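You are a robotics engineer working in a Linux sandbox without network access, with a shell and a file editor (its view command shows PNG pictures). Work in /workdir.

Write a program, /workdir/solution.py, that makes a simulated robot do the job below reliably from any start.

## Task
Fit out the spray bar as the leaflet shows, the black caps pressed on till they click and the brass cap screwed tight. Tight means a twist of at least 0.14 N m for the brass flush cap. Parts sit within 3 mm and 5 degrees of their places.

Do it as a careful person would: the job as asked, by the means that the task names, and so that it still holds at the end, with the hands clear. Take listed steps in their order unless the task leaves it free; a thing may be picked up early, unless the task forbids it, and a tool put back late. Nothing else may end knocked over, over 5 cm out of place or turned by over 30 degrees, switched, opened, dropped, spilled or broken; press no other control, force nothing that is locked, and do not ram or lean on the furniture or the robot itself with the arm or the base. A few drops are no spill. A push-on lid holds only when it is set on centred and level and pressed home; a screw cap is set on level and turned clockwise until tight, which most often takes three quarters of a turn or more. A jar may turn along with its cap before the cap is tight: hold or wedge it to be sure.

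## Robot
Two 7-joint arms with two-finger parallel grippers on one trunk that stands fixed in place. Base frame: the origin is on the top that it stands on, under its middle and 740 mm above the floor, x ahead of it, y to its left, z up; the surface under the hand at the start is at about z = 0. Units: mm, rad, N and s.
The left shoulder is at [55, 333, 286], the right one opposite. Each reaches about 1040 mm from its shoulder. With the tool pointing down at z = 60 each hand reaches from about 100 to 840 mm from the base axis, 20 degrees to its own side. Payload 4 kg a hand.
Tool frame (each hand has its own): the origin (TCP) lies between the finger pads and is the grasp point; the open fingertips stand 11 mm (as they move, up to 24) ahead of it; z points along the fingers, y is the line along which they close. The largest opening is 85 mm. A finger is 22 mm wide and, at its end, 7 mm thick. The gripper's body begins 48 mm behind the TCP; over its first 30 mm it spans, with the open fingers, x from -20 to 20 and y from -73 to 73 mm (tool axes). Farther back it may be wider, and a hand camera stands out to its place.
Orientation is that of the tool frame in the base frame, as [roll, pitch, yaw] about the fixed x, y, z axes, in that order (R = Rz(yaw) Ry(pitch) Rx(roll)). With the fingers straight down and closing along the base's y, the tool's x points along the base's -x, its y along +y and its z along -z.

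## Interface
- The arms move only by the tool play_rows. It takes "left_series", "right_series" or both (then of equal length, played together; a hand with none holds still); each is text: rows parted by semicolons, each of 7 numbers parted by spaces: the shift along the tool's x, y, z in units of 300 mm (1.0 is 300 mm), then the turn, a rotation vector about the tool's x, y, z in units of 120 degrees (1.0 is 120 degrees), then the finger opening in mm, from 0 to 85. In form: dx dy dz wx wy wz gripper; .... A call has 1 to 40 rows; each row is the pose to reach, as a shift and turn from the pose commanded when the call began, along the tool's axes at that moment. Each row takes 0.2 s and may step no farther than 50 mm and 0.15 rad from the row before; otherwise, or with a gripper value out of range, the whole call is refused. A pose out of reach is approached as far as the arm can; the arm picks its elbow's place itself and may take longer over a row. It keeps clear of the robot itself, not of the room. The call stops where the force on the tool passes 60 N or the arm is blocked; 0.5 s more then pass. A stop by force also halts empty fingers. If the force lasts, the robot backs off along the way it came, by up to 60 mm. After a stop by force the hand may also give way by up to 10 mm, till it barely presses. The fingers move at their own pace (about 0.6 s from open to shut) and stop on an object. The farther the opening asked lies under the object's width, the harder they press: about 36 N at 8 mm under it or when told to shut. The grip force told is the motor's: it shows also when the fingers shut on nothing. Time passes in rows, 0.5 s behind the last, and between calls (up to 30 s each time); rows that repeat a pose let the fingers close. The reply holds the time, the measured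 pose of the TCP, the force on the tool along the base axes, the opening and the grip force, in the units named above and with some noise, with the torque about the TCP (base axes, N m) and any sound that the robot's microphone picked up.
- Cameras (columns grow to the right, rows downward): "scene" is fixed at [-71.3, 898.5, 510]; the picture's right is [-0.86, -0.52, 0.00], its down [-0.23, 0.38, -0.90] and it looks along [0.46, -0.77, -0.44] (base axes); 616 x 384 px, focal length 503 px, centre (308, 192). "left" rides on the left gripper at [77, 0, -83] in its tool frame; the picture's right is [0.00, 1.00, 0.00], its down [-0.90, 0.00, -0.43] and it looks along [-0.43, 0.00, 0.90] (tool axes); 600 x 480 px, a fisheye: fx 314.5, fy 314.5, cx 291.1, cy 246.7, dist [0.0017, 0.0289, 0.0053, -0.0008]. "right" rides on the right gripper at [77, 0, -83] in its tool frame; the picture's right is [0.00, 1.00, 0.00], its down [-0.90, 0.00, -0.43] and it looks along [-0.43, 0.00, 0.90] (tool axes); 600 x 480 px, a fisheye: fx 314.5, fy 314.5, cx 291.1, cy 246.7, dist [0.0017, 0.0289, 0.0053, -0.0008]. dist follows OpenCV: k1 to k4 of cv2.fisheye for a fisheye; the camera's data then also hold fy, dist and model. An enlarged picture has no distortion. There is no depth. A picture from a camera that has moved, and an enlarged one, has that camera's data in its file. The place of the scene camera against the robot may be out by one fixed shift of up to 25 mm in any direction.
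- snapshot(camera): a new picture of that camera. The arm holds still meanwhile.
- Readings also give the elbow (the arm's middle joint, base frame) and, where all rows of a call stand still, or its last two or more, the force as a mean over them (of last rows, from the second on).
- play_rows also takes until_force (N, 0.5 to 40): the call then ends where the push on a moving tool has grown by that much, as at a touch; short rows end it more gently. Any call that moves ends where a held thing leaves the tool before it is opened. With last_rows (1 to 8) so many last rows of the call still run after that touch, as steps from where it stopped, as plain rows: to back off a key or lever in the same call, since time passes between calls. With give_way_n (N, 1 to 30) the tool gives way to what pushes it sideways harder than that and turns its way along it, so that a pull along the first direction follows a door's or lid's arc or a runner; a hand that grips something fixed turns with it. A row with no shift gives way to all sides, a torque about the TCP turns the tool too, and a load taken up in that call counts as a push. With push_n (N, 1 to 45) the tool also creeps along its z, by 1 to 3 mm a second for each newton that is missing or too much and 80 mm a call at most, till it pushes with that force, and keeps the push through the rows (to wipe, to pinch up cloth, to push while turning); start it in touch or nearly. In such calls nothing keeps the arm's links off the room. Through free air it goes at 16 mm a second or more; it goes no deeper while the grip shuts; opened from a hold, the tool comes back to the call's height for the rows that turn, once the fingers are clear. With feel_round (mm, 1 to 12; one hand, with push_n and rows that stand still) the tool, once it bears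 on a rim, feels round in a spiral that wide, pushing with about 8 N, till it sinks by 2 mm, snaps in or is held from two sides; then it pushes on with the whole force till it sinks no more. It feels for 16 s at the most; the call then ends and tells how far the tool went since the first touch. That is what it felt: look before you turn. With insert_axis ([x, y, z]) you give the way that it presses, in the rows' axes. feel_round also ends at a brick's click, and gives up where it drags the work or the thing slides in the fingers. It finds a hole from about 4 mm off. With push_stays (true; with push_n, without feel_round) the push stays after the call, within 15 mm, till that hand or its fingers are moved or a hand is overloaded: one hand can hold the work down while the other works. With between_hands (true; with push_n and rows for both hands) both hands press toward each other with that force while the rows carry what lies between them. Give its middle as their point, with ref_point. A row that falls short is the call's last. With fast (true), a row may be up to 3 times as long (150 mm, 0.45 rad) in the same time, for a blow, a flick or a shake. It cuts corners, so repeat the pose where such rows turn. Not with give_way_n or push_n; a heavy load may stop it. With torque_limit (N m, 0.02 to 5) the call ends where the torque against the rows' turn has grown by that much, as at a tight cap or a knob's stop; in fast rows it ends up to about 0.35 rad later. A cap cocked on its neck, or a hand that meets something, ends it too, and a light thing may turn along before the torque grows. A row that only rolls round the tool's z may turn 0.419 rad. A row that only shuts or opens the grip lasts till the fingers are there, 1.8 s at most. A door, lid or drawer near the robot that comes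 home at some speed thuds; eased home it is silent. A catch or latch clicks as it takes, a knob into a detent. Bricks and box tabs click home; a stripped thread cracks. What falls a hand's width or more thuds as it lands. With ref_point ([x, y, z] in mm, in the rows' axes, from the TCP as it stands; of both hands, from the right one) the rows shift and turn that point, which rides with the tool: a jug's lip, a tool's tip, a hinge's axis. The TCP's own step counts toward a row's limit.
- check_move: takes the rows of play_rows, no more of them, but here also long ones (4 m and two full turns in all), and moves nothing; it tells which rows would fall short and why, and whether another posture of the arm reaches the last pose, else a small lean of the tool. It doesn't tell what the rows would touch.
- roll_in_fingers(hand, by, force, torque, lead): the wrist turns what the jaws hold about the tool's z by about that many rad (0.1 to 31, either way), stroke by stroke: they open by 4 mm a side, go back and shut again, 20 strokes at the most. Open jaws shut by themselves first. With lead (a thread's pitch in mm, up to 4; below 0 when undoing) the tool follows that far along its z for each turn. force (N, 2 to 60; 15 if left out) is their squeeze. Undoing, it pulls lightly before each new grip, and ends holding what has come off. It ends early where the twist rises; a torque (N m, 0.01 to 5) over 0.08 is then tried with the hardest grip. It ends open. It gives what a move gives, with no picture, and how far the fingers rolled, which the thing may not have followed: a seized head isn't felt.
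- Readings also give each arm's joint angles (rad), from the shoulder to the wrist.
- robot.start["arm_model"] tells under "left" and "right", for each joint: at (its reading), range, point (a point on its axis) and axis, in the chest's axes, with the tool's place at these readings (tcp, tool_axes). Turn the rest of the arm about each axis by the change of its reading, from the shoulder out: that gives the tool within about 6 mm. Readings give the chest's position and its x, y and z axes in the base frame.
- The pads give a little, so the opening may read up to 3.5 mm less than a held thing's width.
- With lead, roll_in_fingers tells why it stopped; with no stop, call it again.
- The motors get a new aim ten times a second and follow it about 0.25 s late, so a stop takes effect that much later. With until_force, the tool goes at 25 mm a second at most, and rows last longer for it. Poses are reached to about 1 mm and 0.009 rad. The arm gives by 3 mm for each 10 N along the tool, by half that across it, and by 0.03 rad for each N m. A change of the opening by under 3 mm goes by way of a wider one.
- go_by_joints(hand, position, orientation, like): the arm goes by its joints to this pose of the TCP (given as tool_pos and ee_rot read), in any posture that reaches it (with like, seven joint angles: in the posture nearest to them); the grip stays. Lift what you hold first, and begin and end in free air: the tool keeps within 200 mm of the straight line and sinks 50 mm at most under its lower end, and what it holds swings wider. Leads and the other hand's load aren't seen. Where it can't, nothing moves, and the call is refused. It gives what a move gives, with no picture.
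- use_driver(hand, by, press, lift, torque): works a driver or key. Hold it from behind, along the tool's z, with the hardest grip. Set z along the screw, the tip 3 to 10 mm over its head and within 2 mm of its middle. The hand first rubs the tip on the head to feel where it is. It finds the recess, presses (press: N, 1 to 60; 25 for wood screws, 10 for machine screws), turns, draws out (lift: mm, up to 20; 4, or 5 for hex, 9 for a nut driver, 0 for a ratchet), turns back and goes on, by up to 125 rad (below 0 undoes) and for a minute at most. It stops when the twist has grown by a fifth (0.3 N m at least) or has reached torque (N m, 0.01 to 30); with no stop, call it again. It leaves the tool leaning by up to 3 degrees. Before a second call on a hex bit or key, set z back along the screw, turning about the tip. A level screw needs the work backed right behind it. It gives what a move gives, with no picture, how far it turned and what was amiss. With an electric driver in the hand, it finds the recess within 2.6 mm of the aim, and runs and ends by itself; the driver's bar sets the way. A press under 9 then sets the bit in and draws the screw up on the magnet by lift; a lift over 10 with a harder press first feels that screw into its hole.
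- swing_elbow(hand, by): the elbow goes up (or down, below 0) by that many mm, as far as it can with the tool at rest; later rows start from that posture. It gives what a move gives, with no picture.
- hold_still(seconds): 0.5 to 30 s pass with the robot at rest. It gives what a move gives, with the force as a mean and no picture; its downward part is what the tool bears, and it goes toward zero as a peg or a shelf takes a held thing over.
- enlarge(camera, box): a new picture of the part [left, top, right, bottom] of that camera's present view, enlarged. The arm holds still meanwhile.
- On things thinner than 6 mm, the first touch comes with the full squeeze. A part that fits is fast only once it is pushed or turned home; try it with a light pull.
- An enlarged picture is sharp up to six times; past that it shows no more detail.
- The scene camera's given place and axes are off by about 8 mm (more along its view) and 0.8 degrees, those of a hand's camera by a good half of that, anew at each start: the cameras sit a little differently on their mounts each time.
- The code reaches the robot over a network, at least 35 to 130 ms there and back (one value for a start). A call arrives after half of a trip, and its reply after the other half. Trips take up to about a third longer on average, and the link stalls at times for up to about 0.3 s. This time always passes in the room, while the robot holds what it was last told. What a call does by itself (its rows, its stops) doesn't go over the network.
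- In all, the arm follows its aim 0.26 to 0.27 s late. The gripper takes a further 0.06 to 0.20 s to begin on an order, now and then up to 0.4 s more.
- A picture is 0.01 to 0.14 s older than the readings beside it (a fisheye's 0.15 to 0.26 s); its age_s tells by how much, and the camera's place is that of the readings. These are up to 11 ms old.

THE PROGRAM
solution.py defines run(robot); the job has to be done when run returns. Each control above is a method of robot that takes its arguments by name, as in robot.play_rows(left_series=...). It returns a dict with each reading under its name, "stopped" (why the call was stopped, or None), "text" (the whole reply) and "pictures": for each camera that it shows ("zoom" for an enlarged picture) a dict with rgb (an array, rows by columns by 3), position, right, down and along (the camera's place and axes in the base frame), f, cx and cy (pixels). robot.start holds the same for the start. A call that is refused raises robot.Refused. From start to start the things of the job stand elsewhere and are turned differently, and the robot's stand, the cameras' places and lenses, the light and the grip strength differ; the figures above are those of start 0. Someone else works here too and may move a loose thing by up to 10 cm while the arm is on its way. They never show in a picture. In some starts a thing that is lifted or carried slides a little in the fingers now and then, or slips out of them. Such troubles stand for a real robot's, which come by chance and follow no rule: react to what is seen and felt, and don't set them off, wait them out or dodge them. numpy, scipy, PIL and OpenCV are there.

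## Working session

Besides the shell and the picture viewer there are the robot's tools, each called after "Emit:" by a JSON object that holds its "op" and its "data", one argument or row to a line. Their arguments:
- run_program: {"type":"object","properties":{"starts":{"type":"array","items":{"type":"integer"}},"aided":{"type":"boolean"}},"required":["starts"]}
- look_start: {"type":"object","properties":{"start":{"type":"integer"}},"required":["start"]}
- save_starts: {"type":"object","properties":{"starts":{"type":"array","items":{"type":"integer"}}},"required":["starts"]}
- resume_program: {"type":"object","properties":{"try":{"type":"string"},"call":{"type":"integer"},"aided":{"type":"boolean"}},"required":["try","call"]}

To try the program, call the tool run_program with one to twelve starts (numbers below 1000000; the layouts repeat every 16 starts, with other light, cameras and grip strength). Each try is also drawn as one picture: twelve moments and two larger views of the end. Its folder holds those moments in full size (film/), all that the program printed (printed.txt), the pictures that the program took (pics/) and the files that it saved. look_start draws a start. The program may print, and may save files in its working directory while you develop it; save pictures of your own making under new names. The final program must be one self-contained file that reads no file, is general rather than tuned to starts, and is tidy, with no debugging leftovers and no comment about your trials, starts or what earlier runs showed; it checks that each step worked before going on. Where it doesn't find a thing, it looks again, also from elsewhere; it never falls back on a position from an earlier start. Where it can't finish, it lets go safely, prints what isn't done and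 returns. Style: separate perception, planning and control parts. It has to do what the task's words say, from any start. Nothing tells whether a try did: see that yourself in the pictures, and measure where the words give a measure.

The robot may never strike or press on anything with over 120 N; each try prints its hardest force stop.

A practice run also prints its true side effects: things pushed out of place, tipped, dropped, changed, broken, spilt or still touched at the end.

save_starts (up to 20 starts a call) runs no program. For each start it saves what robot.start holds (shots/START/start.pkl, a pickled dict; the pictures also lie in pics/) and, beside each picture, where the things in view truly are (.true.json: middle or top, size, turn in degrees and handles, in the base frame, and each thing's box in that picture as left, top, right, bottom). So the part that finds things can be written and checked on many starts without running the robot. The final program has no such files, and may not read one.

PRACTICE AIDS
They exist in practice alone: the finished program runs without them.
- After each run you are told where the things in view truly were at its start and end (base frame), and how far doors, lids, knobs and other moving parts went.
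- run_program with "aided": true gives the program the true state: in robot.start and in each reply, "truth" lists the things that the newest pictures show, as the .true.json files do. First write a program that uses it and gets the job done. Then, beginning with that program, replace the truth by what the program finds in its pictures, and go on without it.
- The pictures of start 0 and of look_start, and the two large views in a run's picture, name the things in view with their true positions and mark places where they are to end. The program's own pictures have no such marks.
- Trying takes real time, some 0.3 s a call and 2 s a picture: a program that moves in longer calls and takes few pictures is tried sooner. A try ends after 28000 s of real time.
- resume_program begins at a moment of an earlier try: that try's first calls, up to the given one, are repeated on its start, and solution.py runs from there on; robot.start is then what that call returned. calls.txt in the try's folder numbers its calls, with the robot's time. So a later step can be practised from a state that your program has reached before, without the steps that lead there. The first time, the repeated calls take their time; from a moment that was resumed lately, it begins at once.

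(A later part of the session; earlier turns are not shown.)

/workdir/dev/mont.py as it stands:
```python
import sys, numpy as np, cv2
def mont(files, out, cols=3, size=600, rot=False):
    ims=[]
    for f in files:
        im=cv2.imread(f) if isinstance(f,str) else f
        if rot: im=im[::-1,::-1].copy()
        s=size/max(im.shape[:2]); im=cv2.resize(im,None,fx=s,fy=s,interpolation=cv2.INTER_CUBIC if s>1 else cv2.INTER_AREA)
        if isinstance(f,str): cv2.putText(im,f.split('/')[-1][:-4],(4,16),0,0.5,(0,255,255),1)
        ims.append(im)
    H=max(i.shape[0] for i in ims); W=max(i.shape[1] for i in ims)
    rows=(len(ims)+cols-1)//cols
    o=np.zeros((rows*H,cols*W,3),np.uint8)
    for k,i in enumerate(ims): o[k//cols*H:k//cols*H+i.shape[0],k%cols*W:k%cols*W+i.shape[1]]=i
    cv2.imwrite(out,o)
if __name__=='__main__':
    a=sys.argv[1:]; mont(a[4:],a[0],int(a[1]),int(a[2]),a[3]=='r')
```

Emit:
{"op": "run_program", "data": {
  "starts": [2000,2001,2002,2003,2004,2005,2006,2007,2010,2011,2012,2014]
}}

```text
start 2000: the program ran to its end; ended at 692 s after 519 calls; force stops 0; side effects: none; picture: runs/034_start2000/film.png
truly, at the start (base frame, mm): nozzle strainer middle [532.0, 480.0, 15.0], turned -9.0 degrees; red nozzle tip middle [490.0, -219.0, 13.0], turned 134.0 degrees; nozzle strainer middle [389.0, 185.0, 15.0], turned 126.0 degrees; blue nozzle tip middle [222.0, -199.0, 13.0], turned -164.0 degrees; nozzle strainer middle [472.0, 269.0, 15.0], turned 165.0 degrees; yellow nozzle tip middle [181.0, 162.0, 13.0], turned 44.0 degrees; nozzle strainer middle [524.0, 426.0, 15.0], turned -73.0 degrees; blue nozzle tip middle [493.0, -63.0, 13.0], turned -25.0 degrees; nozzle strainer middle [192.0, 446.0, 15.0], turned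 -54.0 degrees; red nozzle tip middle [399.0, 14.0, 13.0], turned 171.0 degrees; quick cap middle [455.0, 141.0, 13.0], turned -102.0 degrees; quick cap middle [366.0, 130.0, 13.0], turned -6.0 degrees; quick cap middle [263.0, 141.0, 13.0], turned -171.0 degrees; quick cap middle [435.0, 78.0, 13.0], turned -97.0 degrees; quick cap middle [232.0, 55.0, 13.0], turned -85.0 degrees; brass flush cap middle [252.0, -157.0, 11.0], turned 177.0 degrees
truly, at the end (base frame, mm): red nozzle tip middle [315.0, 245.0, 79.0], turned -106.0 degrees; blue nozzle tip middle [315.0, 200.0, 79.0], turned 66.0 degrees; nozzle strainer middle [315.0, 245.0, 59.0], turned 165.0 degrees; yellow nozzle tip middle [315.0, 153.0, 79.0], turned 14.0 degrees; blue nozzle tip middle [314.0, 107.0, 79.0], turned 35.0 degrees; red nozzle tip middle [315.0, 61.0, 79.0], turned 170.0 degrees; quick cap middle [315.0, 245.0, 67.0], turned -103.0 degrees; quick cap middle [315.0, 107.0, 67.0], turned 84.0 degrees; quick cap middle [315.0, 199.0, 67.0], turned -80.0 degrees; quick cap middle [315.0, 153.0, 67.0], turned -98.0 degrees; quick cap middle [315.0, 61.0, 67.0], turned -115.0 degrees; brass flush cap middle [315.0, 15.0, 65.0], turned 157.0 degrees; strainer holder middle [435.0, 430.0, 12.0], turned -90.0 degrees
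Trying again: what looked like a black cap is none
The spray bar is fitted out; the brass cap took a twist of 0.25 N m.

start 2001: the program ran to its end; ended at 715 s after 551 calls; force stops 0; side effects: none; picture: runs/034_start2001/film.png
truly, at the start (base frame, mm): nozzle strainer middle [134.0, 269.0, 15.0], turned -98.0 degrees; red nozzle tip middle [313.0, -265.0, 13.0], turned 115.0 degrees; nozzle strainer middle [176.0, 272.0, 15.0], turned 36.0 degrees; blue nozzle tip middle [435.0, -68.0, 13.0], turned -116.0 degrees; nozzle strainer middle [345.0, 346.0, 15.0], turned -131.0 degrees; yellow nozzle tip middle [196.0, 96.0, 13.0], turned -77.0 degrees; nozzle strainer middle [368.0, 236.0, 9.0], turned 96.0 degrees; blue nozzle tip middle [323.0, -97.0, 13.0], turned -17.0 degrees; nozzle strainer middle [364.0, 115.0, 15.0], turned 177.0 degrees; red nozzle tip middle [351.0, -40.0, 13.0], turned -9.0 degrees; quick cap middle [574.0, 509.0, 13.0], turned -170.0 degrees; quick cap middle [126.0, 29.0, 13.0], turned -105.0 degrees; quick cap middle [304.0, 511.0, 13.0], turned -24.0 degrees; quick cap middle [371.0, 44.0, 13.0], turned 105.0 degrees; quick cap middle [522.0, -290.0, 13.0], turned 126.0 degrees; brass flush cap middle [121.0, -223.0, 11.0], turned -2.0 degrees
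truly, at the end (base frame, mm): red nozzle tip middle [265.0, 11.0, 79.0], turned -52.0 degrees; quick cap middle [265.0, 195.0, 67.0], turned -168.0 degrees; quick cap middle [265.0, 11.0, 67.0], turned -29.0 degrees; quick cap middle [265.0, 149.0, 67.0], turned -23.0 degrees; quick cap middle [265.0, 57.0, 67.0], turned 105.0 degrees; quick cap middle [265.0, 103.0, 67.0], turned 126.0 degrees; brass flush cap middle [265.0, -35.0, 65.0], turned 23.0 degrees; strainer holder middle [405.0, 312.0, 12.0], turned -87.0 degrees; nozzle holder middle [385.0, -220.0, 8.0], turned -90.0 degrees
Trying again: the strainer does not sit in the fingers as it should
While recovering: the strainer slipped out of the fingers
Trying again: the strainer slipped out of the fingers
The spray bar is fitted out; the brass cap took a twist of 0.32 N m.

start 2002: the program ran to its end; ended at 676 s after 519 calls; force stops 0; side effects: none; picture: runs/034_start2002/film.png
truly, at the start (base frame, mm): nozzle strainer middle [628.0, 319.0, 15.0], turned -137.0 degrees; red nozzle tip middle [531.0, -347.0, 13.0], turned 3.0 degrees; nozzle strainer middle [425.0, -53.0, 15.0], turned 102.0 degrees; blue nozzle tip middle [274.0, -433.0, 13.0], turned 65.0 degrees; nozzle strainer middle [101.0, 220.0, 15.0], turned -108.0 degrees; yellow nozzle tip middle [136.0, -151.0, 13.0], turned 157.0 degrees; nozzle strainer middle [265.0, 213.0, 15.0], turned 123.0 degrees; blue nozzle tip middle [407.0, -134.0, 13.0], turned -137.0 degrees; nozzle strainer middle [282.0, 30.0, 15.0], turned 55.0 degrees; red nozzle tip middle [541.0, -244.0, 13.0], turned 146.0 degrees; quick cap middle [122.0, 111.0, 13.0], turned -24.0 degrees; quick cap middle [326.0, 444.0, 13.0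], turned -170.0 degrees; quick cap middle [180.0, 262.0, 13.0], turned -165.0 degrees; quick cap middle [224.0, -57.0, 13.0], turned 38.0 degrees; quick cap middle [321.0, -206.0, 13.0], turned 109.0 degrees; brass flush cap middle [299.0, -344.0, 11.0], turned -140.0 degrees
truly, at the end (base frame, mm): blue nozzle tip middle [315.0, 50.0, 79.0], turned 53.0 degrees; yellow nozzle tip middle [315.0, 4.0, 79.0], turned 151.0 degrees; blue nozzle tip middle [315.0, -42.0, 79.0], turned -137.0 degrees; red nozzle tip middle [315.0, -88.0, 79.0], turned 151.0 degrees; quick cap middle [315.0, 49.0, 67.0], turned -64.0 degrees; quick cap middle [315.0, 95.0, 67.0], turned -170.0 degrees; quick cap middle [315.0, 3.0, 67.0], turned 174.0 degrees; quick cap middle [315.0, -43.0, 67.0], turned 23.0 degrees; quick cap middle [315.0, -89.0, 67.0], turned 109.0 degrees; brass flush cap middle [315.0, -135.0, 65.0], turned -93.0 degrees; nozzle holder middle [435.0, -320.0, 8.0], turned -90.0 degrees; strainer holder middle [435.0, 280.0, 12.0], turned -90.0 degrees
Trying again: what looked like a black cap is none
The spray bar is fitted out; the brass cap took a twist of 0.26 N m.

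start 2003: the program ran to its end; ended at 694 s after 529 calls; force stops 0; side effects: none; picture: runs/034_start2003/film.png
truly, at the start (base frame, mm): nozzle strainer middle [558.0, 437.0, 15.0], turned 157.0 degrees; red nozzle tip middle [324.0, -166.0, 13.0], turned -112.0 degrees; nozzle strainer middle [330.0, 447.0, 15.0], turned -102.0 degrees; blue nozzle tip middle [246.0, -41.0, 13.0], turned -119.0 degrees; nozzle strainer middle [383.0, 213.0, 15.0], turned 155.0 degrees; yellow nozzle tip middle [343.0, -10.0, 13.0], turned -152.0 degrees; nozzle strainer middle [453.0, 199.0, 15.0], turned 28.0 degrees; blue nozzle tip middle [506.0, -90.0, 13.0], turned -92.0 degrees; nozzle strainer middle [413.0, 284.0, 15.0], turned 147.0 degrees; red nozzle tip middle [289.0, -58.0, 13.0], turned -7.0 degrees; quick cap middle [418.0, 104.0, 13.0], turned 112.0 degrees; quick cap middle [192.0, 336.0, 13.0], turned 36.0 degrees; quick cap middle [280.0, 375.0, 13.0], turned 17.0 degrees; quick cap middle [266.0, 199.0, 13.0], turned 119.0 degrees; quick cap middle [118.0, -73.0, 13.0], turned -57.0 degrees; brass flush cap middle [332.0, -300.0, 11.0], turned -162.0 degrees
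truly, at the end (base frame, mm): red nozzle tip middle [315.0, 295.0, 79.0], turned -113.0 degrees; blue nozzle tip middle [315.0, 158.0, 79.0], turned -48.0 degrees; yellow nozzle tip middle [315.0, 203.0, 79.0], turned -151.0 degrees; blue nozzle tip middle [315.0, 249.0, 79.0], turned -73.0 degrees; nozzle strainer middle [315.0, 249.0, 59.0], turned 148.0 degrees; red nozzle tip middle [315.0, 111.0, 79.0], turned 14.0 degrees; quick cap middle [315.0, 111.0, 67.0], turned 111.0 degrees; quick cap middle [315.0, 249.0, 67.0], turned 106.0 degrees; quick cap middle [315.0, 295.0, 67.0], turned -44.0 degrees; quick cap middle [315.0, 203.0, 67.0], turned 29.0 degrees; quick cap middle [315.0, 157.0, 67.0], turned -163.0 degrees; brass flush cap middle [315.0, 65.0, 65.0], turned -177.0 degrees; strainer holder middle [435.0, 480.0, 12.0], turned -90.0 degrees
The spray bar is fitted out; the brass cap took a twist of 0.25 N m.

start 2004: the program ran to its end; ended at 727 s after 582 calls; force stops 0; side effects: none; picture: runs/034_start2004/film.png
truly, at the start (base frame, mm): nozzle strainer middle [309.0, 405.0, 15.0], turned -131.0 degrees; red nozzle tip middle [263.0, -217.0, 13.0], turned 54.0 degrees; nozzle strainer middle [136.0, 264.0, 15.0], turned 5.0 degrees; blue nozzle tip middle [524.0, -310.0, 13.0], turned 50.0 degrees; nozzle strainer middle [355.0, 7.0, 15.0], turned 78.0 degrees; yellow nozzle tip middle [414.0, 143.0, 13.0], turned -162.0 degrees; nozzle strainer middle [152.0, 180.0, 15.0], turned -15.0 degrees; blue nozzle tip middle [218.0, -240.0, 13.0], turned 32.0 degrees; nozzle strainer middle [312.0, 323.0, 15.0], turned 104.0 degrees; red nozzle tip middle [427.0, 27.0, 13.0], turned -23.0 degrees; quick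 cap middle [281.0, 238.0, 13.0], turned -12.0 degrees; quick cap middle [382.0, 549.0, 13.0], turned 154.0 degrees; quick cap middle [364.0, 126.0, 13.0], turned -109.0 degrees; quick cap middle [146.0, 27.0, 13.0], turned 2.0 degrees; quick cap middle [318.0, -361.0, 13.0], turned 86.0 degrees; brass flush cap middle [281.0, -287.0, 11.0], turned -17.0 degrees
truly, at the end (base frame, mm): red nozzle tip middle [265.0, 145.0, 79.0], turned -102.0 degrees; blue nozzle tip middle [265.0, 100.0, 79.0], turned 50.0 degrees; yellow nozzle tip middle [265.0, 53.0, 79.0], turned -147.0 degrees; blue nozzle tip middle [265.0, 7.0, 79.0], turned 121.0 degrees; red nozzle tip middle [265.0, -38.0, 79.0], turned -61.0 degrees; quick cap middle [265.0, 99.0, 67.0], turned 46.0 degrees; quick cap middle [265.0, 53.0, 67.0], turned 154.0 degrees; quick cap middle [265.0, 145.0, 67.0], turned -108.0 degrees; quick cap middle [265.0, 7.0, 67.0], turned 46.0 degrees; quick cap middle [265.0, -39.0, 67.0], turned 132.0 degrees; brass flush cap middle [265.0, -85.0, 65.0], turned 43.0 degrees; strainer holder middle [385.0, 330.0, 12.0], turned -90.0 degrees; nozzle holder middle [385.0, -270.0, 8.0], turned -90.0 degrees
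Trying again: the strainer slipped out of the fingers
Trying again: the right hand did not get there: out of reach
While withdrawing: the right hand did not get there: out of reach
The spray bar is fitted out; the brass cap took a twist of 0.26 N m.

start 2005: the program ran to its end; ended at 658 s after 530 calls; force stops 0; side effects: none; picture: runs/034_start2005/film.png
truly, at the start (base frame, mm): nozzle strainer middle [264.0, 434.0, 15.0], turned -156.0 degrees; red nozzle tip middle [402.0, 106.0, 13.0], turned -118.0 degrees; nozzle strainer middle [197.0, 102.0, 15.0], turned 26.0 degrees; blue nozzle tip middle [115.0, -65.0, 13.0], turned -154.0 degrees; nozzle strainer middle [323.0, 390.0, 15.0], turned -68.0 degrees; yellow nozzle tip middle [556.0, -273.0, 13.0], turned 139.0 degrees; nozzle strainer middle [445.0, 537.0, 15.0], turned -21.0 degrees; blue nozzle tip middle [280.0, -343.0, 13.0], turned -160.0 degrees; nozzle strainer middle [527.0, 326.0, 15.0], turned 124.0 degrees; red nozzle tip middle [531.0, -228.0, 13.0], turned 76.0 degrees; quick cap middle [388.0, 53.0, 13.0], turned -46.0 degrees; quick cap middle [219.0, 38.0, 13.0], turned -134.0 degrees; quick cap middle [233.0, 187.0, 13.0], turned -82.0 degrees; quick cap middle [223.0, -302.0, 13.0], turned -155.0 degrees; quick cap middle [405.0, -10.0, 13.0], turned -59.0 degrees; brass flush cap middle [492.0, -446.0, 11.0], turned -6.0 degrees
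truly, at the end (base frame, mm): red nozzle tip middle [315.0, 146.0, 79.0], turned -115.0 degrees; blue nozzle tip middle [315.0, 7.0, 79.0], turned 150.0 degrees; nozzle strainer middle [315.0, 145.0, 59.0], turned -67.0 degrees; yellow nozzle tip middle [315.0, 54.0, 79.0], turned 78.0 degrees; blue nozzle tip middle [315.0, 100.0, 79.0], turned 124.0 degrees; red nozzle tip middle [315.0, -38.0, 79.0], turned 91.0 degrees; quick cap middle [315.0, 53.0, 67.0], turned -108.0 degrees; quick cap middle [315.0, 7.0, 67.0], turned -154.0 degrees; quick cap middle [315.0, 145.0, 67.0], turned -98.0 degrees; quick cap middle [315.0, 99.0, 67.0], turned 120.0 degrees; quick cap middle [315.0, -39.0, 67.0], turned -75.0 degrees; brass flush cap middle [315.0, -85.0, 65.0], turned 1.0 degrees; strainer holder middle [435.0, 330.0, 12.0], turned -90.0 degrees; nozzle holder middle [435.0, -270.0, 8.0], turned -90.0 degrees
The spray bar is fitted out; the brass cap took a twist of 0.22 N m.

start 2006: the program ran to its end; ended at 751 s after 552 calls; force stops 0; side effects: none; picture: runs/034_start2006/film.png
truly, at the start (base frame, mm): nozzle strainer middle [242.0, 246.0, 15.0], turned -35.0 degrees; red nozzle tip middle [493.0, -119.0, 9.0], turned 129.0 degrees; nozzle strainer middle [354.0, 111.0, 21.0], turned -51.0 degrees; blue nozzle tip middle [301.0, -302.0, 13.0], turned -57.0 degrees; nozzle strainer middle [234.0, 373.0, 15.0], turned 154.0 degrees; yellow nozzle tip middle [340.0, -144.0, 13.0], turned 54.0 degrees; nozzle strainer middle [144.0, 30.0, 15.0], turned -68.0 degrees; blue nozzle tip middle [404.0, -15.0, 13.0], turned -34.0 degrees; nozzle strainer middle [236.0, 101.0, 15.0], turned -61.0 degrees; red nozzle tip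 middle [108.0, -97.0, 13.0], turned 54.0 degrees; quick cap middle [500.0, 474.0, 13.0], turned -54.0 degrees; quick cap middle [116.0, 195.0, 13.0], turned 134.0 degrees; quick cap middle [431.0, 138.0, 13.0], turned 76.0 degrees; quick cap middle [264.0, -176.0, 13.0], turned 60.0 degrees; quick cap middle [276.0, 10.0, 13.0], turned 36.0 degrees; brass flush cap middle [421.0, 79.0, 11.0], turned -124.0 degrees
truly, at the end (base frame, mm): red nozzle tip middle [315.0, 145.0, 79.0], turned -68.0 degrees; blue nozzle tip middle [315.0, 99.0, 79.0], turned -27.0 degrees; yellow nozzle tip middle [315.0, 54.0, 79.0], turned 54.0 degrees; blue nozzle tip middle [315.0, 7.0, 79.0], turned -34.0 degrees; red nozzle tip middle [315.0, -40.0, 79.0], turned 66.0 degrees; quick cap middle [315.0, 53.0, 67.0], turned -53.0 degrees; quick cap middle [315.0, 99.0, 67.0], turned 149.0 degrees; quick cap middle [315.0, 145.0, 67.0], turned 74.0 degrees; quick cap middle [315.0, -39.0, 67.0], turned 60.0 degrees; quick cap middle [315.0, 7.0, 67.0], turned -53.0 degrees; brass flush cap middle [315.0, -85.0, 65.0], turned -124.0 degrees; strainer holder middle [435.0, 330.0, 12.0], turned -90.0 degrees; nozzle holder middle [474.0, -242.0, 8.0], turned -71.0 degrees
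The spray bar is fitted out; the brass cap took a twist of 0.25 N m.

start 2007: the program ran to its end; ended at 462 s after 360 calls; force stops 0; side effects: none; picture: runs/034_start2007/film.png
truly, at the start (base frame, mm): nozzle strainer middle [451.0, 618.0, 15.0], turned 18.0 degrees; red nozzle tip middle [317.0, -397.0, 13.0], turned -179.0 degrees; nozzle strainer middle [260.0, 421.0, 15.0], turned 150.0 degrees; blue nozzle tip middle [251.0, -309.0, 13.0], turned -111.0 degrees; nozzle strainer middle [188.0, 258.0, 15.0], turned 6.0 degrees; yellow nozzle tip middle [369.0, 90.0, 13.0], turned 158.0 degrees; nozzle strainer middle [95.0, 227.0, 15.0], turned -120.0 degrees; blue nozzle tip middle [131.0, 181.0, 13.0], turned -69.0 degrees; nozzle strainer middle [371.0, 357.0, 9.0], turned 47.0 degrees; red nozzle tip middle [53.0, -79.0, 13.0], turned 9.0 degrees; quick cap middle [362.0, 159.0, 13.0], turned 56.0 degrees; quick cap middle [301.0, 108.0, 13.0], turned 168.0 degrees; quick cap middle [315.0, 325.0, 13.0], turned -111.0 degrees; quick cap middle [192.0, 167.0, 13.0], turned -39.0 degrees; quick cap middle [280.0, -104.0, 13.0], turned -146.0 degrees; brass flush cap middle [570.0, -154.0, 11.0], turned 152.0 degrees
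truly, at the end (base frame, mm): nozzle strainer middle [265.0, 153.0, 59.0], turned 17.0 degrees; red nozzle tip middle [317.0, -397.0, 13.0], turned -179.0 degrees; nozzle strainer middle [265.0, 199.0, 59.0], turned 60.0 degrees; blue nozzle tip middle [251.0, -309.0, 13.0], turned -111.0 degrees; nozzle strainer middle [265.0, 245.0, 59.0], turned -48.0 degrees; yellow nozzle tip middle [369.0, 90.0, 13.0], turned 158.0 degrees; nozzle strainer middle [265.0, 107.0, 59.0], turned -138.0 degrees; blue nozzle tip middle [131.0, 181.0, 13.0], turned -69.0 degrees; nozzle strainer middle [371.0, 357.0, 9.0], turned 47.0 degrees; red nozzle tip middle [53.0, -79.0, 13.0], turned 9.0 degrees; quick cap middle [362.0, 159.0, 13.0], turned 56.0 degrees; quick cap middle [301.0, 108.0, 13.0], turned 168.0 degrees; quick cap middle [315.0, 325.0, 13.0], turned -111.0 degrees; quick cap middle [192.0, 167.0, 13.0], turned -39.0 degrees; quick cap middle [280.0, -104.0, 13.0], turned -146.0 degrees; brass flush cap middle [570.0, -154.0, 11.0], turned 152.0 degrees
Trying again: no way to take a strainer
Trying again: no way to take a strainer
Trying again: no way to take a strainer
Trying again: no way to take a strainer
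Trying again: no way to take a strainer
Trying again: no way to take a strainer
Trying again: no way to take a strainer
Trying again: no way to take a strainer
Trying again: no way to take a strainer
Trying again: no way to take a strainer
Trying again: no way to take a strainer
Trying again: no way to take a strainer
Trying again: no way to take a strainer
Trying again: no way to take a strainer
Trying again: no way to take a strainer
Stopping: no strainer was found.
Not done: strainer on port 5, red tip on port 1, blue tip on port 2, yellow tip on port 3, blue tip on port 4, red tip on port 5, black cap on port 1, black cap on port 2, black cap on port 3, black cap on port 4, black cap on port 5, brass cap on port 6, tightening the brass cap.

start 2010: the program ran to its end; ended at 805 s after 578 calls; force stops 0; side effects: none; picture: runs/034_start2010/film.png
truly, at the start (base frame, mm): nozzle strainer middle [162.0, 282.0, 15.0], turned 124.0 degrees; red nozzle tip middle [217.0, -153.0, 13.0], turned -109.0 degrees; nozzle strainer middle [375.0, 108.0, 15.0], turned -99.0 degrees; blue nozzle tip middle [383.0, 46.0, 13.0], turned 152.0 degrees; nozzle strainer middle [94.0, 513.0, 15.0], turned -77.0 degrees; yellow nozzle tip middle [204.0, -110.0, 13.0], turned 149.0 degrees; nozzle strainer middle [354.0, 540.0, 8.0], turned -72.0 degrees; blue nozzle tip middle [384.0, -271.0, 13.0], turned 157.0 degrees; nozzle strainer middle [314.0, 285.0, 15.0], turned 128.0 degrees; red nozzle tip middle [308.0, 12.0, 13.0], turned -31.0 degrees; quick cap middle [342.0, 234.0, 13.0], turned -146.0 degrees; quick cap middle [226.0, 397.0, 13.0], turned 116.0 degrees; quick cap middle [484.0, 531.0, 13.0], turned 88.0 degrees; quick cap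 middle [311.0, 173.0, 13.0], turned -10.0 degrees; quick cap middle [178.0, 89.0, 13.0], turned 169.0 degrees; brass flush cap middle [132.0, -132.0, 11.0], turned -44.0 degrees
truly, at the end (base frame, mm): red nozzle tip middle [215.0, 246.0, 79.0], turned 92.0 degrees; blue nozzle tip middle [215.0, 108.0, 79.0], turned 144.0 degrees; yellow nozzle tip middle [215.0, 153.0, 79.0], turned 179.0 degrees; blue nozzle tip middle [215.0, 200.0, 79.0], turned -10.0 degrees; red nozzle tip middle [215.0, 61.0, 79.0], turned -20.0 degrees; quick cap middle [215.0, 153.0, 67.0], turned -146.0 degrees; quick cap middle [215.0, 199.0, 67.0], turned 26.0 degrees; quick cap middle [215.0, 245.0, 67.0], turned 118.0 degrees; quick cap middle [215.0, 107.0, 67.0], turned -14.0 degrees; quick cap middle [215.0, 61.0, 67.0], turned 78.0 degrees; brass flush cap middle [215.0, 15.0, 65.0], turned -30.0 degrees; strainer holder middle [317.0, 459.0, 12.0], turned -84.0 degrees
Trying again: the fingers missed the blue tip
The spray bar is fitted out; the brass cap took a twist of 0.23 N m.

start 2011: the program ran to its end; ended at 801 s after 588 calls; force stops 0; side effects: none; picture: runs/034_start2011/film.png
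truly, at the start (base frame, mm): nozzle strainer middle [298.0, 339.0, 15.0], turned 4.0 degrees; red nozzle tip middle [301.0, -301.0, 9.0], turned -126.0 degrees; nozzle strainer middle [318.0, 147.0, 15.0], turned 128.0 degrees; blue nozzle tip middle [239.0, -445.0, 13.0], turned -95.0 degrees; nozzle strainer middle [472.0, 446.0, 15.0], turned 36.0 degrees; yellow nozzle tip middle [500.0, -172.0, 13.0], turned -107.0 degrees; nozzle strainer middle [375.0, 166.0, 15.0], turned -149.0 degrees; blue nozzle tip middle [295.0, 42.0, 13.0], turned 133.0 degrees; nozzle strainer middle [390.0, 89.0, 15.0], turned 175.0 degrees; red nozzle tip middle [236.0, -216.0, 13.0], turned -4.0 degrees; quick cap middle [366.0, -9.0, 13.0], turned -170.0 degrees; quick cap middle [317.0, 285.0, 13.0], turned -13.0 degrees; quick cap middle [338.0, 540.0, 13.0], turned -98.0 degrees; quick cap middle [496.0, -285.0, 13.0], turned -85.0 degrees; quick cap middle [235.0, -160.0, 13.0], turned -30.0 degrees; brass flush cap middle [241.0, -326.0, 11.0], turned -150.0 degrees
truly, at the end (base frame, mm): red nozzle tip middle [265.0, 146.0, 79.0], turned -11.0 degrees; blue nozzle tip middle [265.0, 98.0, 79.0], turned -154.0 degrees; yellow nozzle tip middle [264.0, 53.0, 79.0], turned -107.0 degrees; blue nozzle tip middle [265.0, 6.0, 79.0], turned -137.0 degrees; red nozzle tip middle [265.0, -40.0, 79.0], turned 46.0 degrees; quick cap middle [265.0, 145.0, 67.0], turned -91.0 degrees; quick cap middle [265.0, 99.0, 67.0], turned 32.0 degrees; quick cap middle [265.0, 53.0, 67.0], turned -98.0 degrees; quick cap middle [265.0, 7.0, 67.0], turned -85.0 degrees; quick cap middle [265.0, -39.0, 67.0], turned 15.0 degrees; brass flush cap middle [265.0, -85.0, 65.0], turned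 -100.0 degrees; strainer holder middle [385.0, 330.0, 12.0], turned -90.0 degrees; nozzle holder middle [354.0, -251.0, 8.0], turned -83.0 degrees; leaflet middle [537.0, 153.0, 133.0], turned -91.0 degrees
Trying again: the strainer slipped out of the fingers
Trying again: the black cap slipped out of the fingers
The spray bar is fitted out; the brass cap took a twist of 0.38 N m.

start 2012: the program ran to its end; ended at 735 s after 531 calls; force stops 0; side effects: none; picture: runs/034_start2012/film.png
truly, at the start (base frame, mm): nozzle strainer middle [84.0, -67.0, 15.0], turned -97.0 degrees; red nozzle tip middle [519.0, -354.0, 13.0], turned -165.0 degrees; nozzle strainer middle [197.0, -145.0, 15.0], turned 49.0 degrees; blue nozzle tip middle [274.0, -388.0, 13.0], turned -146.0 degrees; nozzle strainer middle [270.0, -241.0, 15.0], turned 112.0 degrees; yellow nozzle tip middle [422.0, -149.0, 13.0], turned -118.0 degrees; nozzle strainer middle [358.0, -216.0, 15.0], turned -77.0 degrees; blue nozzle tip middle [595.0, -523.0, 13.0], turned -59.0 degrees; nozzle strainer middle [190.0, -36.0, 15.0], turned 109.0 degrees; red nozzle tip middle [718.0, -248.0, 13.0], turned -121.0 degrees; quick cap middle [329.0, -7.0, 13.0], turned -114.0 degrees; quick cap middle [-28.0, -158.0, 13.0], turned 107.0 degrees; quick cap middle [452.0, -208.0, 13.0], turned -151.0 degrees; quick cap middle [401.0, -493.0, 13.0], turned -55.0 degrees; quick cap middle [293.0, -323.0, 13.0], turned 3.0 degrees; brass flush cap middle [301.0, -424.0, 11.0], turned -70.0 degrees
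truly, at the end (base frame, mm): nozzle strainer middle [259.0, -167.0, 59.0], turned -61.0 degrees; red nozzle tip middle [356.0, -264.0, 79.0], turned -162.0 degrees; nozzle strainer middle [356.0, -264.0, 59.0], turned -25.0 degrees; blue nozzle tip middle [323.0, -232.0, 79.0], turned -175.0 degrees; nozzle strainer middle [291.0, -199.0, 59.0], turned -162.0 degrees; yellow nozzle tip middle [291.0, -200.0, 79.0], turned -72.0 degrees; nozzle strainer middle [324.0, -232.0, 59.0], turned -167.0 degrees; blue nozzle tip middle [259.0, -167.0, 79.0], turned -59.0 degrees; nozzle strainer middle [226.0, -134.0, 59.0], turned 128.0 degrees; red nozzle tip middle [226.0, -134.0, 79.0], turned 179.0 degrees; quick cap middle [226.0, -134.0, 67.0], turned -67.0 degrees; quick cap middle [259.0, -167.0, 67.0], turned 11.0 degrees; quick cap middle [324.0, -232.0, 67.0], turned -150.0 degrees; quick cap middle [291.0, -199.0, 67.0], turned -57.0 degrees; quick cap middle [356.0, -264.0, 67.0], turned -33.0 degrees; brass flush cap middle [389.0, -297.0, 65.0], turned -28.0 degrees
Trying again: the yellow tip slipped out of the fingers
The spray bar is fitted out; the brass cap took a twist of 0.25 N m.

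start 2014: the program ran to its end; ended at 677 s after 514 calls; force stops 0; side effects: none; picture: runs/034_start2014/film.png
truly, at the start (base frame, mm): nozzle strainer middle [243.0, 223.0, 15.0], turned -94.0 degrees; red nozzle tip middle [216.0, -278.0, 13.0], turned 171.0 degrees; nozzle strainer middle [248.0, 105.0, 15.0], turned -43.0 degrees; blue nozzle tip middle [140.0, -305.0, 13.0], turned -153.0 degrees; nozzle strainer middle [133.0, 133.0, 15.0], turned 173.0 degrees; yellow nozzle tip middle [127.0, -450.0, 13.0], turned 34.0 degrees; nozzle strainer middle [268.0, 262.0, 15.0], turned -4.0 degrees; blue nozzle tip middle [187.0, -410.0, 13.0], turned 156.0 degrees; nozzle strainer middle [288.0, -58.0, 15.0], turned 29.0 degrees; red nozzle tip middle [257.0, -249.0, 13.0], turned 174.0 degrees; quick cap middle [151.0, -52.0, 13.0], turned -5.0 degrees; quick cap middle [508.0, 352.0, 13.0], turned 175.0 degrees; quick cap middle [348.0, 27.0, 13.0], turned -128.0 degrees; quick cap middle [130.0, -170.0, 13.0], turned -48.0 degrees; quick cap middle [479.0, -297.0, 13.0], turned 61.0 degrees; brass flush cap middle [201.0, -232.0, 11.0], turned -88.0 degrees
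truly, at the end (base frame, mm): red nozzle tip middle [215.0, 96.0, 79.0], turned 96.0 degrees; blue nozzle tip middle [215.0, -43.0, 79.0], turned -87.0 degrees; yellow nozzle tip middle [215.0, 2.0, 79.0], turned 144.0 degrees; blue nozzle tip middle [215.0, 48.0, 79.0], turned 118.0 degrees; red nozzle tip middle [215.0, -90.0, 79.0], turned -132.0 degrees; quick cap middle [215.0, -43.0, 67.0], turned 102.0 degrees; quick cap middle [215.0, 95.0, 67.0], turned -165.0 degrees; quick cap middle [215.0, 49.0, 67.0], turned -130.0 degrees; quick cap middle [215.0, -89.0, 67.0], turned -47.0 degrees; quick cap middle [215.0, 3.0, 67.0], turned 27.0 degrees; brass flush cap middle [215.0, -135.0, 65.0], turned -48.0 degrees; nozzle holder middle [335.0, -320.0, 8.0], turned -90.0 degrees; strainer holder middle [335.0, 280.0, 12.0], turned -90.0 degrees
The spray bar is fitted out; the brass cap took a twist of 0.25 N m.
```

```bash
cd /workdir; ls runs/034_start2007/pics | grep png | tr '\n' ' '; echo; tail -32 runs/034_start2004/calls.txt | cut -c1-200; python3 dev/mont.py view/m.png 2 800 n runs/034_start2007/film/11_*.png runs/034_start2004/film/11_*.png
```

```text
000_left.png 000_right.png 000_scene.png 010_left.png 013_left.png 017_left.png 022_right.png 026_right.png 029_right.png 033_zoom.png 038_zoom.png 042_zoom.png 045_zoom.png 048_zoom.png 055_zoom.png 058_zoom.png 062_zoom.png 065_zoom.png 069_zoom.png 081_left.png 082_zoom.png 087_zoom.png 090_zoom.png 095_zoom.png 101_zoom.png 104_left.png 105_zoom.png 112_zoom.png 115_zoom.png 120_zoom.png 126_zoom.png 133_left.png 134_zoom.png 138_left.png 141_left.png 142_zoom.png 145_zoom.png 149_zoom.png 153_zoom.png 161_zoom.png 164_left.png 165_zoom.png 169_zoom.png 172_zoom.png 176_zoom.png 182_zoom.png 185_left.png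 186_zoom.png 190_left.png 194_left.png 195_zoom.png 199_left.png 204_left.png 207_left.png 210_left.png 215_right.png 219_right.png 222_right.png 228_left.png 229_zoom.png 233_left.png 236_left.png 237_zoom.png 242_left.png 245_left.png 246_zoom.png 250_left.png 253_left.png 257_left.png 260_left.png 265_right.png 268_right.png 271_right.png 277_left.png 278_zoom.png 282_left.png 285_left.png 286_zoom.png 290_left.png 293_left.png 294_zoom.png 297_left.png 301_left.png 304_left.png 307_left.png 313_right.png 316_right.png 319_right.png 325_left.png 326_zoom.png 329_left.png 333_left.png 334_zoom.png 338_left.png 343_left.png 344_zoom.png 348_left.png 352_left.png 355_left.png 358_left.png 364_right.png 367_right.png 370_right.png 375_left.png 376_zoom.png 381_left.png 384_left.png 385_zoom.png 389_left.png 392_left.png 393_zoom.png 396_left.png 
551 690.1 s play_rows
552 691.2 s play_rows
553 692.4 s play_rows
554 693.6 s play_rows
555 694.8 s play_rows
556 695.9 s play_rows
557 697.1 s play_rows
558 698.3 s play_rows
559 699.4 s play_rows
560 700.6 s play_rows
561 701.8 s play_rows
562 702.9 s play_rows
563 704.1 s play_rows
564 705.3 s play_rows
565 706.4 s play_rows
566 707.6 s play_rows
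567 708.8 s play_rows
568 709.9 s play_rows
569 711.1 s play_rows
570 712.3 s play_rows
571 713.5 s play_rows
572 714.6 s play_rows
573 715.8 s play_rows
574 717.0 s play_rows
575 717.9 s play_rows
576 719.1 s play_rows
577 719.1 s enlarge
578 720.2 s play_rows
579 720.9 s play_rows
580 724.1 s swing_elbow
581 724.1 s check_move
582 727.0 s play_rows
```

View /workdir/view/m.png

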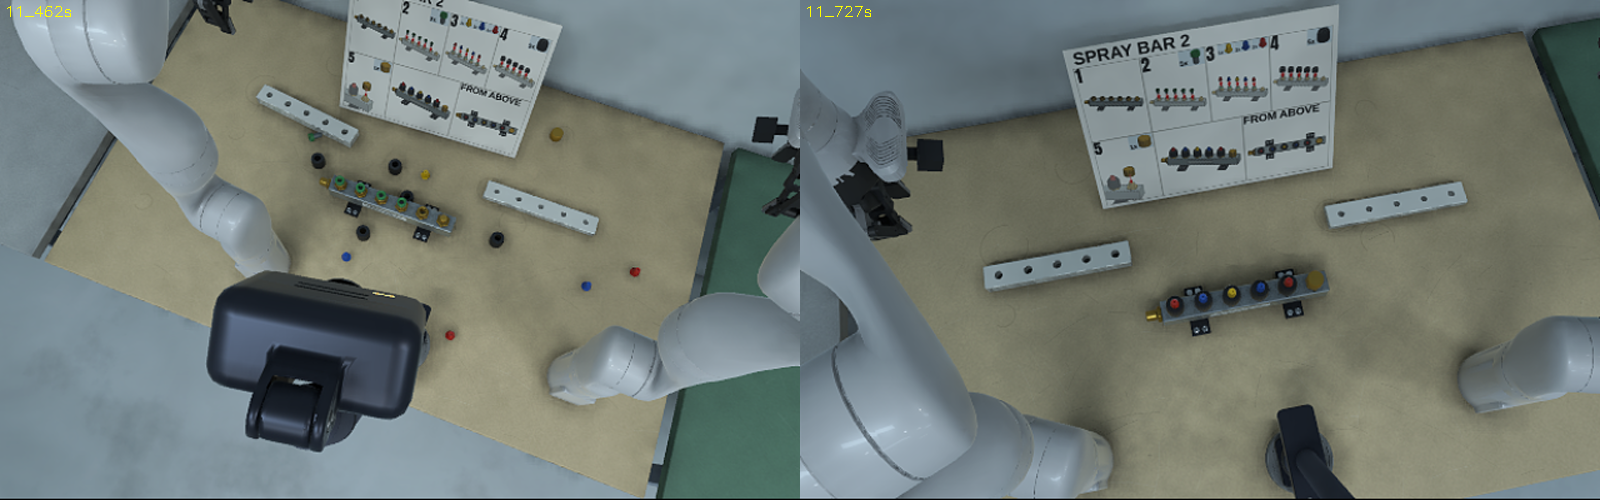

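```bash
cd /workdir; sed -n 330,592p src/3_planning.py
```

```text
        return np.minimum(PAD_HALF_WIDTH - np.abs(marks[..., 0]), tip - marks[..., 2])

    heights = np.linspace(low, high, 19)
    contact = (depth_on_pads(heights, 0 * heights) >= 2).mean(1) * (high - low)
    shallow = np.maximum(4.5 - depth_on_pads(heights, 0 * heights).max(1), 0)
    pad_corners = corners((-PAD_HALF_WIDTH, PAD_HALF_WIDTH), (0,), (tip,))[None] - feet[:, None]
    overhang = np.maximum(low - (pad_corners @ axis).min(1), 0)
    floor = (Part(kind, np.zeros(3), axis).surface @ up).min()
    allowed = (contact >= min(4.0, 0.95 * (high - low))) & ((pad_corners @ up).min(1) > floor + 1.4)
    for wide, height in shape.profile[shape.profile[:, 0] > radius + 1]:
        offsets = np.linspace(-1, 1, 9) * np.sqrt(wide ** 2 - radius ** 2)
        allowed &= depth_on_pads(np.full(9, height), offsets).max(1) < -1.5
    if direct:
        allowed &= depth_on_pads(np.linspace(0, 2.3, 5), np.zeros(5)).max(1) < 0
    if not allowed.any():
        return None
    off_centre = 0.03 * np.abs(middles[:, 0] - aside) + 0.04 * abs(aside)
    cost = 0.04 * (13 - contact) + 0.4 * shallow + 0.06 * overhang + off_centre
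    best = np.where(allowed, cost, np.inf).argmin()
    return cost[best], Part(kind, feet[best], axis)


def stands_straight(part):
    return abs(part.axis[2]) > np.cos(0.03)


@lru_cache(maxsize=None)
def holds(kind, tilt, direct):
    """Grips on a part that tilts so far from upright towards the tool's heading, each as
    (cost, the tool's lean, the part in the tool frame, its width)."""
    shape, found = SHAPES[kind], []
    for lean in np.radians(np.arange(-40, 61, 10)):
        axis = (level(0) * np.sin(tilt) + UP * np.cos(tilt)) @ Pose(UP, 0, lean).rotation
        leans = np.abs([lean, np.arctan2(axis[0], -axis[2])])
        if direct and leans[1] > MOST_LEAN:
            continue
        for band in shape.bands + ([] if direct else shape.spare_bands):
            for aside in (0, -5, 5):
                laid = lay_pads(kind, lean, axis, band, aside, direct)
                if laid is not None and not any(np.allclose(laid[1].foot, grip[2].foot) for grip in found):
                    found.append((laid[0] + 0.3 * leans.sum() + 0.6 * leans @ leans, lean, laid[1], 2 * band[0]))
    return found


def square_grips(part, heading, direct):
    """Yields (cost, pose, held part, width) with the pads flat on the part. Direct ones let it be stood upright."""
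    if stands_straight(part):
        yaws = np.radians(np.arange(0, 360, 15)) + heading
    else:
        yaws = bearing_of(part.axis) + np.array([0, np.pi])
    for yaw in yaws:
        tilt = round(np.arctan2(part.axis @ level(yaw), part.axis[2]), 2)
        for cost, lean, held, width in holds(part.kind, tilt, direct):
            yield cost, Pose.putting(held.middle, part.middle, yaw, lean), held, width


def skew_grips(part):
    """Yields the like for pinches across a lying part's corners, which serve only to get it out of a tight spot."""
    body = part.surface
    for skew in np.radians(np.r_[20:161:10, 200:341:10]) if abs(part.axis[2]) < 0.5 else ():
        yaw = bearing_of(part.axis) + skew
        closing = level(yaw + np.pi / 2)
        ends = body[[(body @ closing).argmin(), (body @ closing).argmax()]]
        width = (ends[1] - ends[0]) @ closing
        for lean, aside in product(np.radians([0, -12, 12, -25, 25, -38, 38, 52]), range(-9, 10, 3)):
            tip = ends.mean(0) + aside * level(yaw)
            tip[2] = part.lowest() + 2.0 + PAD_HALF_WIDTH * abs(np.sin(lean))
            pose = Pose.putting(UP * fingertip(width), tip, yaw, lean)
            x, _, z = ((ends - pose.position) @ pose.rotation).T
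            bite = min(PAD_HALF_WIDTH - np.abs(x).max(), fingertip(width) - z.max())
            if bite > 0.5:
                yield abs(np.cos(skew)) + abs(lean) + 0.2 * max(4 - bite, 0), pose, pose.to_tool(part), width


def grasps(part, grips, poses_now, busy, solids, failed):
    """Yields the grips that either hand can take, the best first, but none like those that have failed.

    The hand comes and goes straight up or, if it leans, along its fingers. The pads may go as deep
    into a solid as the part seems to, for the thing itself can't be there.
    """
    least_gap = np.clip(1 + min(solid.distance(part.surface).min() for solid in solids), -2.5, 0.5)
    options = [(cost + tight + slanting + 0.4 * (hand != busy), Grasp(hand, pose, held, width, width + room, way_out))
               for cost, pose, held, width in grips for room, tight in ((14, 0), (7, 0.3)) for hand in SIDE
               for way_out, slanting in [(UP, 0), (-pose.rotation[:, 2], 0.6)][:1 + (abs(pose.lean) > 0.3)]]

    def surcharge(grasp):
        poses = [backed_off(grasp, by) for by in (0, OVER_GRASP, 80)]
        cost = effort(grasp.hand, poses, (grasp.opening, grasp.width), solids, least_gap)
        if np.isinf(cost):
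            return cost
        if least_gap < 0.5:
            points = tool_skin(grasp.opening)
            behind_pads = points[points[:, 2] < fingertip(grasp.opening) - PAD_LENGTH]
            cost += crowding(min(clearance(grasp.hand, pose, behind_pads, solids) for pose in poses) - 0.5)
        line_of_sight = np.linspace(grasp.held.middle, CAMERA_PLACE, 16)[4:]
        hidden = clearance(grasp.hand, grasp.pose, line_of_sight, solids) < 6
        return cost + 0.8 * hidden + 0.05 * turning(grasp.hand, poses_now[grasp.hand], grasp.pose)

    return (grasp for grasp in cheapest(options, surcharge) if not any(is_like(grasp, other) for other in failed))


def backed_off(grasp, by):
    return grasp.pose.shifted(grasp.way_out * by)


def is_like(grasp, other):
    near = np.linalg.norm(grasp.pose.position - other.pose.position) < 12
    return grasp.hand == other.hand and near and grasp.pose.angle_to(other.pose) < 0.3


def grasp_on(grasp, part):
    """The grasp's pose, moved on to the part as it has now been located."""
    yaw = grasp.pose.yaw
    if not stands_straight(part):
        yaw += wrap(2 * (bearing_of(part.axis) - bearing_of(grasp.pose.to_room(grasp.held).axis))) / 2
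    return Pose.putting(grasp.held.middle, part.middle, yaw, grasp.pose.lean)


def over_entry(pose, held):
    """The pose from which the held part is lowered on to its seat."""
    seat = SEATS[held.shape]
    return pose.raised(seat.clear - seat.rest + OVER_ENTRY)


def low_routes(start, goal, held, bar):
    """Routes to a port: the straight one, and those that keep a held part low along a side of the bar,
    so that it can't fall far if it slips."""
    across, routes = level(bar.bearing + np.pi / 2), [[]]
    offset, height = (start.to_room(held).foot - bar.origin) @ across, goal.to_room(held).foot[2]
    for lane in (-BESIDE_BAR, BESIDE_BAR):
        beside_port = goal.shifted(across * lane + UP * (CARRYING_HEIGHT - height))
        routes += [[beside_port], [start.shifted(across * (lane - offset)), beside_port]]
    return routes


def placings(hand, held, width, now, scene, ports, but_part=None, ahead=False):
    """Yields ways to set a held part on one of the ports, best with the fingers either side of the bar.
    Planning ahead, it leaves room for the part to sit a little differently in the fingers."""
    bar, lean, options = scene.bars[hand], swing(held), []
    least_gap, least_slack = (2.0, 0.18) if ahead else (0.8, 0.05)
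    for port in ports if abs(lean) < MOST_LEAN + 0.15 else ():
        for angle in np.radians(np.arange(0, 360, 15)):
            pose = Pose.putting(held.foot, bar.port(port, SEATS[held.shape].rest), bar.bearing + angle, lean)
            cost = 0.5 * abs(np.sin(angle)) + 0.04 * turning(hand, now, pose)
            options.append((cost + 0.001 * np.linalg.norm(pose.position - now.position), Placing(pose, port)))

    def surcharge(placing):
        poses = [placing.pose, over_entry(placing.pose, held), placing.pose.raised(70)]
        return effort(hand, poses, (width + 9,), scene.solids(but_part, placing.port), least_gap, least_slack)

    return cheapest(options, surcharge)


def direct_tasks(part, poses_now, busy, scene, ports, but_part, failed=()):
    """Yields grasps on the part, each with a placing on one of the ports."""
    hopeless = set()
    grips = square_grips(part, poses_now[busy].yaw, direct=True)
    for grasp in islice(grasps(part, grips, poses_now, busy, scene.solids(but_part), failed), 80):
        if (grasp.hand, grasp.held) not in hopeless:
            onward = placings(grasp.hand, grasp.held, grasp.width, grasp.pose, scene, ports, but_part, ahead=True)
            placing = next(onward, None)
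            if placing is None:
                hopeless.add((grasp.hand, grasp.held))
            else:
                yield grasp, placing


def free_spots(hand, near, scene, solids, count):
    """Places on the table with room around them, well apart, each with its cost."""
    spots = corners(np.arange(120, 661, 30), SIDE[hand] * np.arange(-150, 661, 30), (10,))
    reach = np.linalg.norm((spots - SHOULDERS[hand])[:, :2], axis=1)
    room = np.min([solid.distance(spots) for solid in solids], axis=0)
    if scene.table is not None:
        room = np.minimum(room, -scene.table.distance(spots) - 40)
    costs = 0.015 * np.maximum(100 - room, 0) + 0.001 * np.linalg.norm(spots - near, axis=1)
    costs[(reach < 280) | (reach > 620) | (room < 35)] = np.inf
    for _ in range(count):
        best = costs.argmin()
        if np.isfinite(costs[best]):
            yield costs[best], spots[best]
        costs[np.linalg.norm(spots - spots[best], axis=1) < 80] = np.inf


def layings(hand, held, width, now, scene, ports=(), but_part=None):
    """Yields ways to put a held part down in a free place, upright if it can be. With ports, only
    those after which it can be taken straight to one of them."""
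    solids, on_its_side = scene.solids(but_part), np.pi / 2 - held.shape.lying[0]
    leans = [(wrap(swing(held) + tilt), tilt != 0) for tilt in (0, on_its_side, -on_its_side)]
    options = []
    for lean, lying in leans if is_square(held) else [(now.lean, True)]:
        level_pose = Pose(np.zeros(3), 0, lean)
        laid = level_pose.to_room(held)
        under = max(laid.lowest() + 1 - (tool_skin(width) @ level_pose.rotation[2]).min(), 0)
        if abs(lean) > MOST_LEAN or under > (8 if lying else 2):
            continue
        for spot_cost, spot in free_spots(hand, now.position, scene, solids, 14):
            for yaw in np.radians(np.arange(0, 360, 30)):
                pose = Pose.putting(held.middle, np.r_[spot[:2], laid.middle[2] - laid.lowest()], yaw, lean)
                cost = spot_cost + 2 * lying + 0.1 * under + 0.05 * turning(hand, now, pose)
                options.append((cost, (Placing(pose.raised(under), None), pose.to_room(held))))

    def surcharge(option):
        placing, part = option
        cost = effort(hand, [placing.pose, placing.pose.raised(60)], (width + 12,), solids, 5)
        for rolled_by in (-0.12, 0.12) if ports and np.isfinite(cost) else ():
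            spin, poses = about_z(rolled_by), dict.fromkeys(SIDE, placing.pose)
            laid = part.moved(spin, part.middle - spin @ part.middle)
            grasp, onward = next(direct_tasks(laid, poses, hand, scene, ports, but_part), (None, None))
            if grasp is None:
                return np.inf
            cost += 0.5 * (strain(grasp.hand, grasp.pose) + strain(grasp.hand, onward.pose))
        return cost

    return (placing for placing, _ in cheapest(options, surcharge))


def tasks(part, poses_now, busy, scene, ports, failed=()):
    """Yields (grasp, placing): those that bring the part on to a port, then those that put it down in a better way."""
    yield from islice(direct_tasks(part, poses_now, busy, scene, ports, part, failed), 12)
    for grips in (square_grips(part, poses_now[busy].yaw, direct=False), skew_grips(part)):
        tried = set()
        for grasp in islice(grasps(part, grips, poses_now, busy, scene.solids(part), failed), 60):
            if (grasp.hand, grasp.held) not in tried and len(tried) < 10:
                tried.add((grasp.hand, grasp.held))
                placing = next(layings(grasp.hand, grasp.held, grasp.width, grasp.pose, scene, ports, part), None)
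                if placing is not None:
                    yield grasp, placing


STROKE, SCREWING_OPENING = 1.7, 2 * FLUSH_CAP.radius + 8


def screwing_poses(hand, scene):
    """Yields poses from which a clockwise stroke on the flush cap stays clear of its neighbour."""
    bar, options = scene.bars[hand], []
    for across in (bar.bearing, bar.bearing + np.pi):
        for off in np.radians([0, -8, 8]):
            z = SEATS[FLUSH_CAP].rest + 2 + fingertip(2 * FLUSH_CAP.radius)
            options.append((abs(off), Pose(bar.port(FLUSH_PORT, z), across + off + STROKE / 2)))
    solids = scene.solids(but_port=FLUSH_PORT)

    def surcharge(start):
        stroke = [Pose(start.position, start.yaw - angle) for angle in np.linspace(0, STROKE, 10)]
        if turning(hand, stroke[0], stroke[-1]) > np.pi:
            return np.inf
        return effort(hand, stroke, (SCREWING_OPENING,), solids, 1.0)

    return cheapest(options, surcharge)


# ---- Poses to look from ----

CRUISING_HEIGHT = 380.0


def home(hand, wall):
    """A high pose out of the other arm's way and well off the wall."""
    side = SIDE[hand]
    poses = [Pose(SHOULDERS[hand] + radius * level(side * bearing), side * np.pi / 2).at_height(CRUISING_HEIGHT)
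             for bearing in (0.35, 0, -0.35, -0.7) for radius in (330, 240)]
    return max(poses, key=lambda pose: clearance(hand, pose, tool_skin(85), wall, 60))
```

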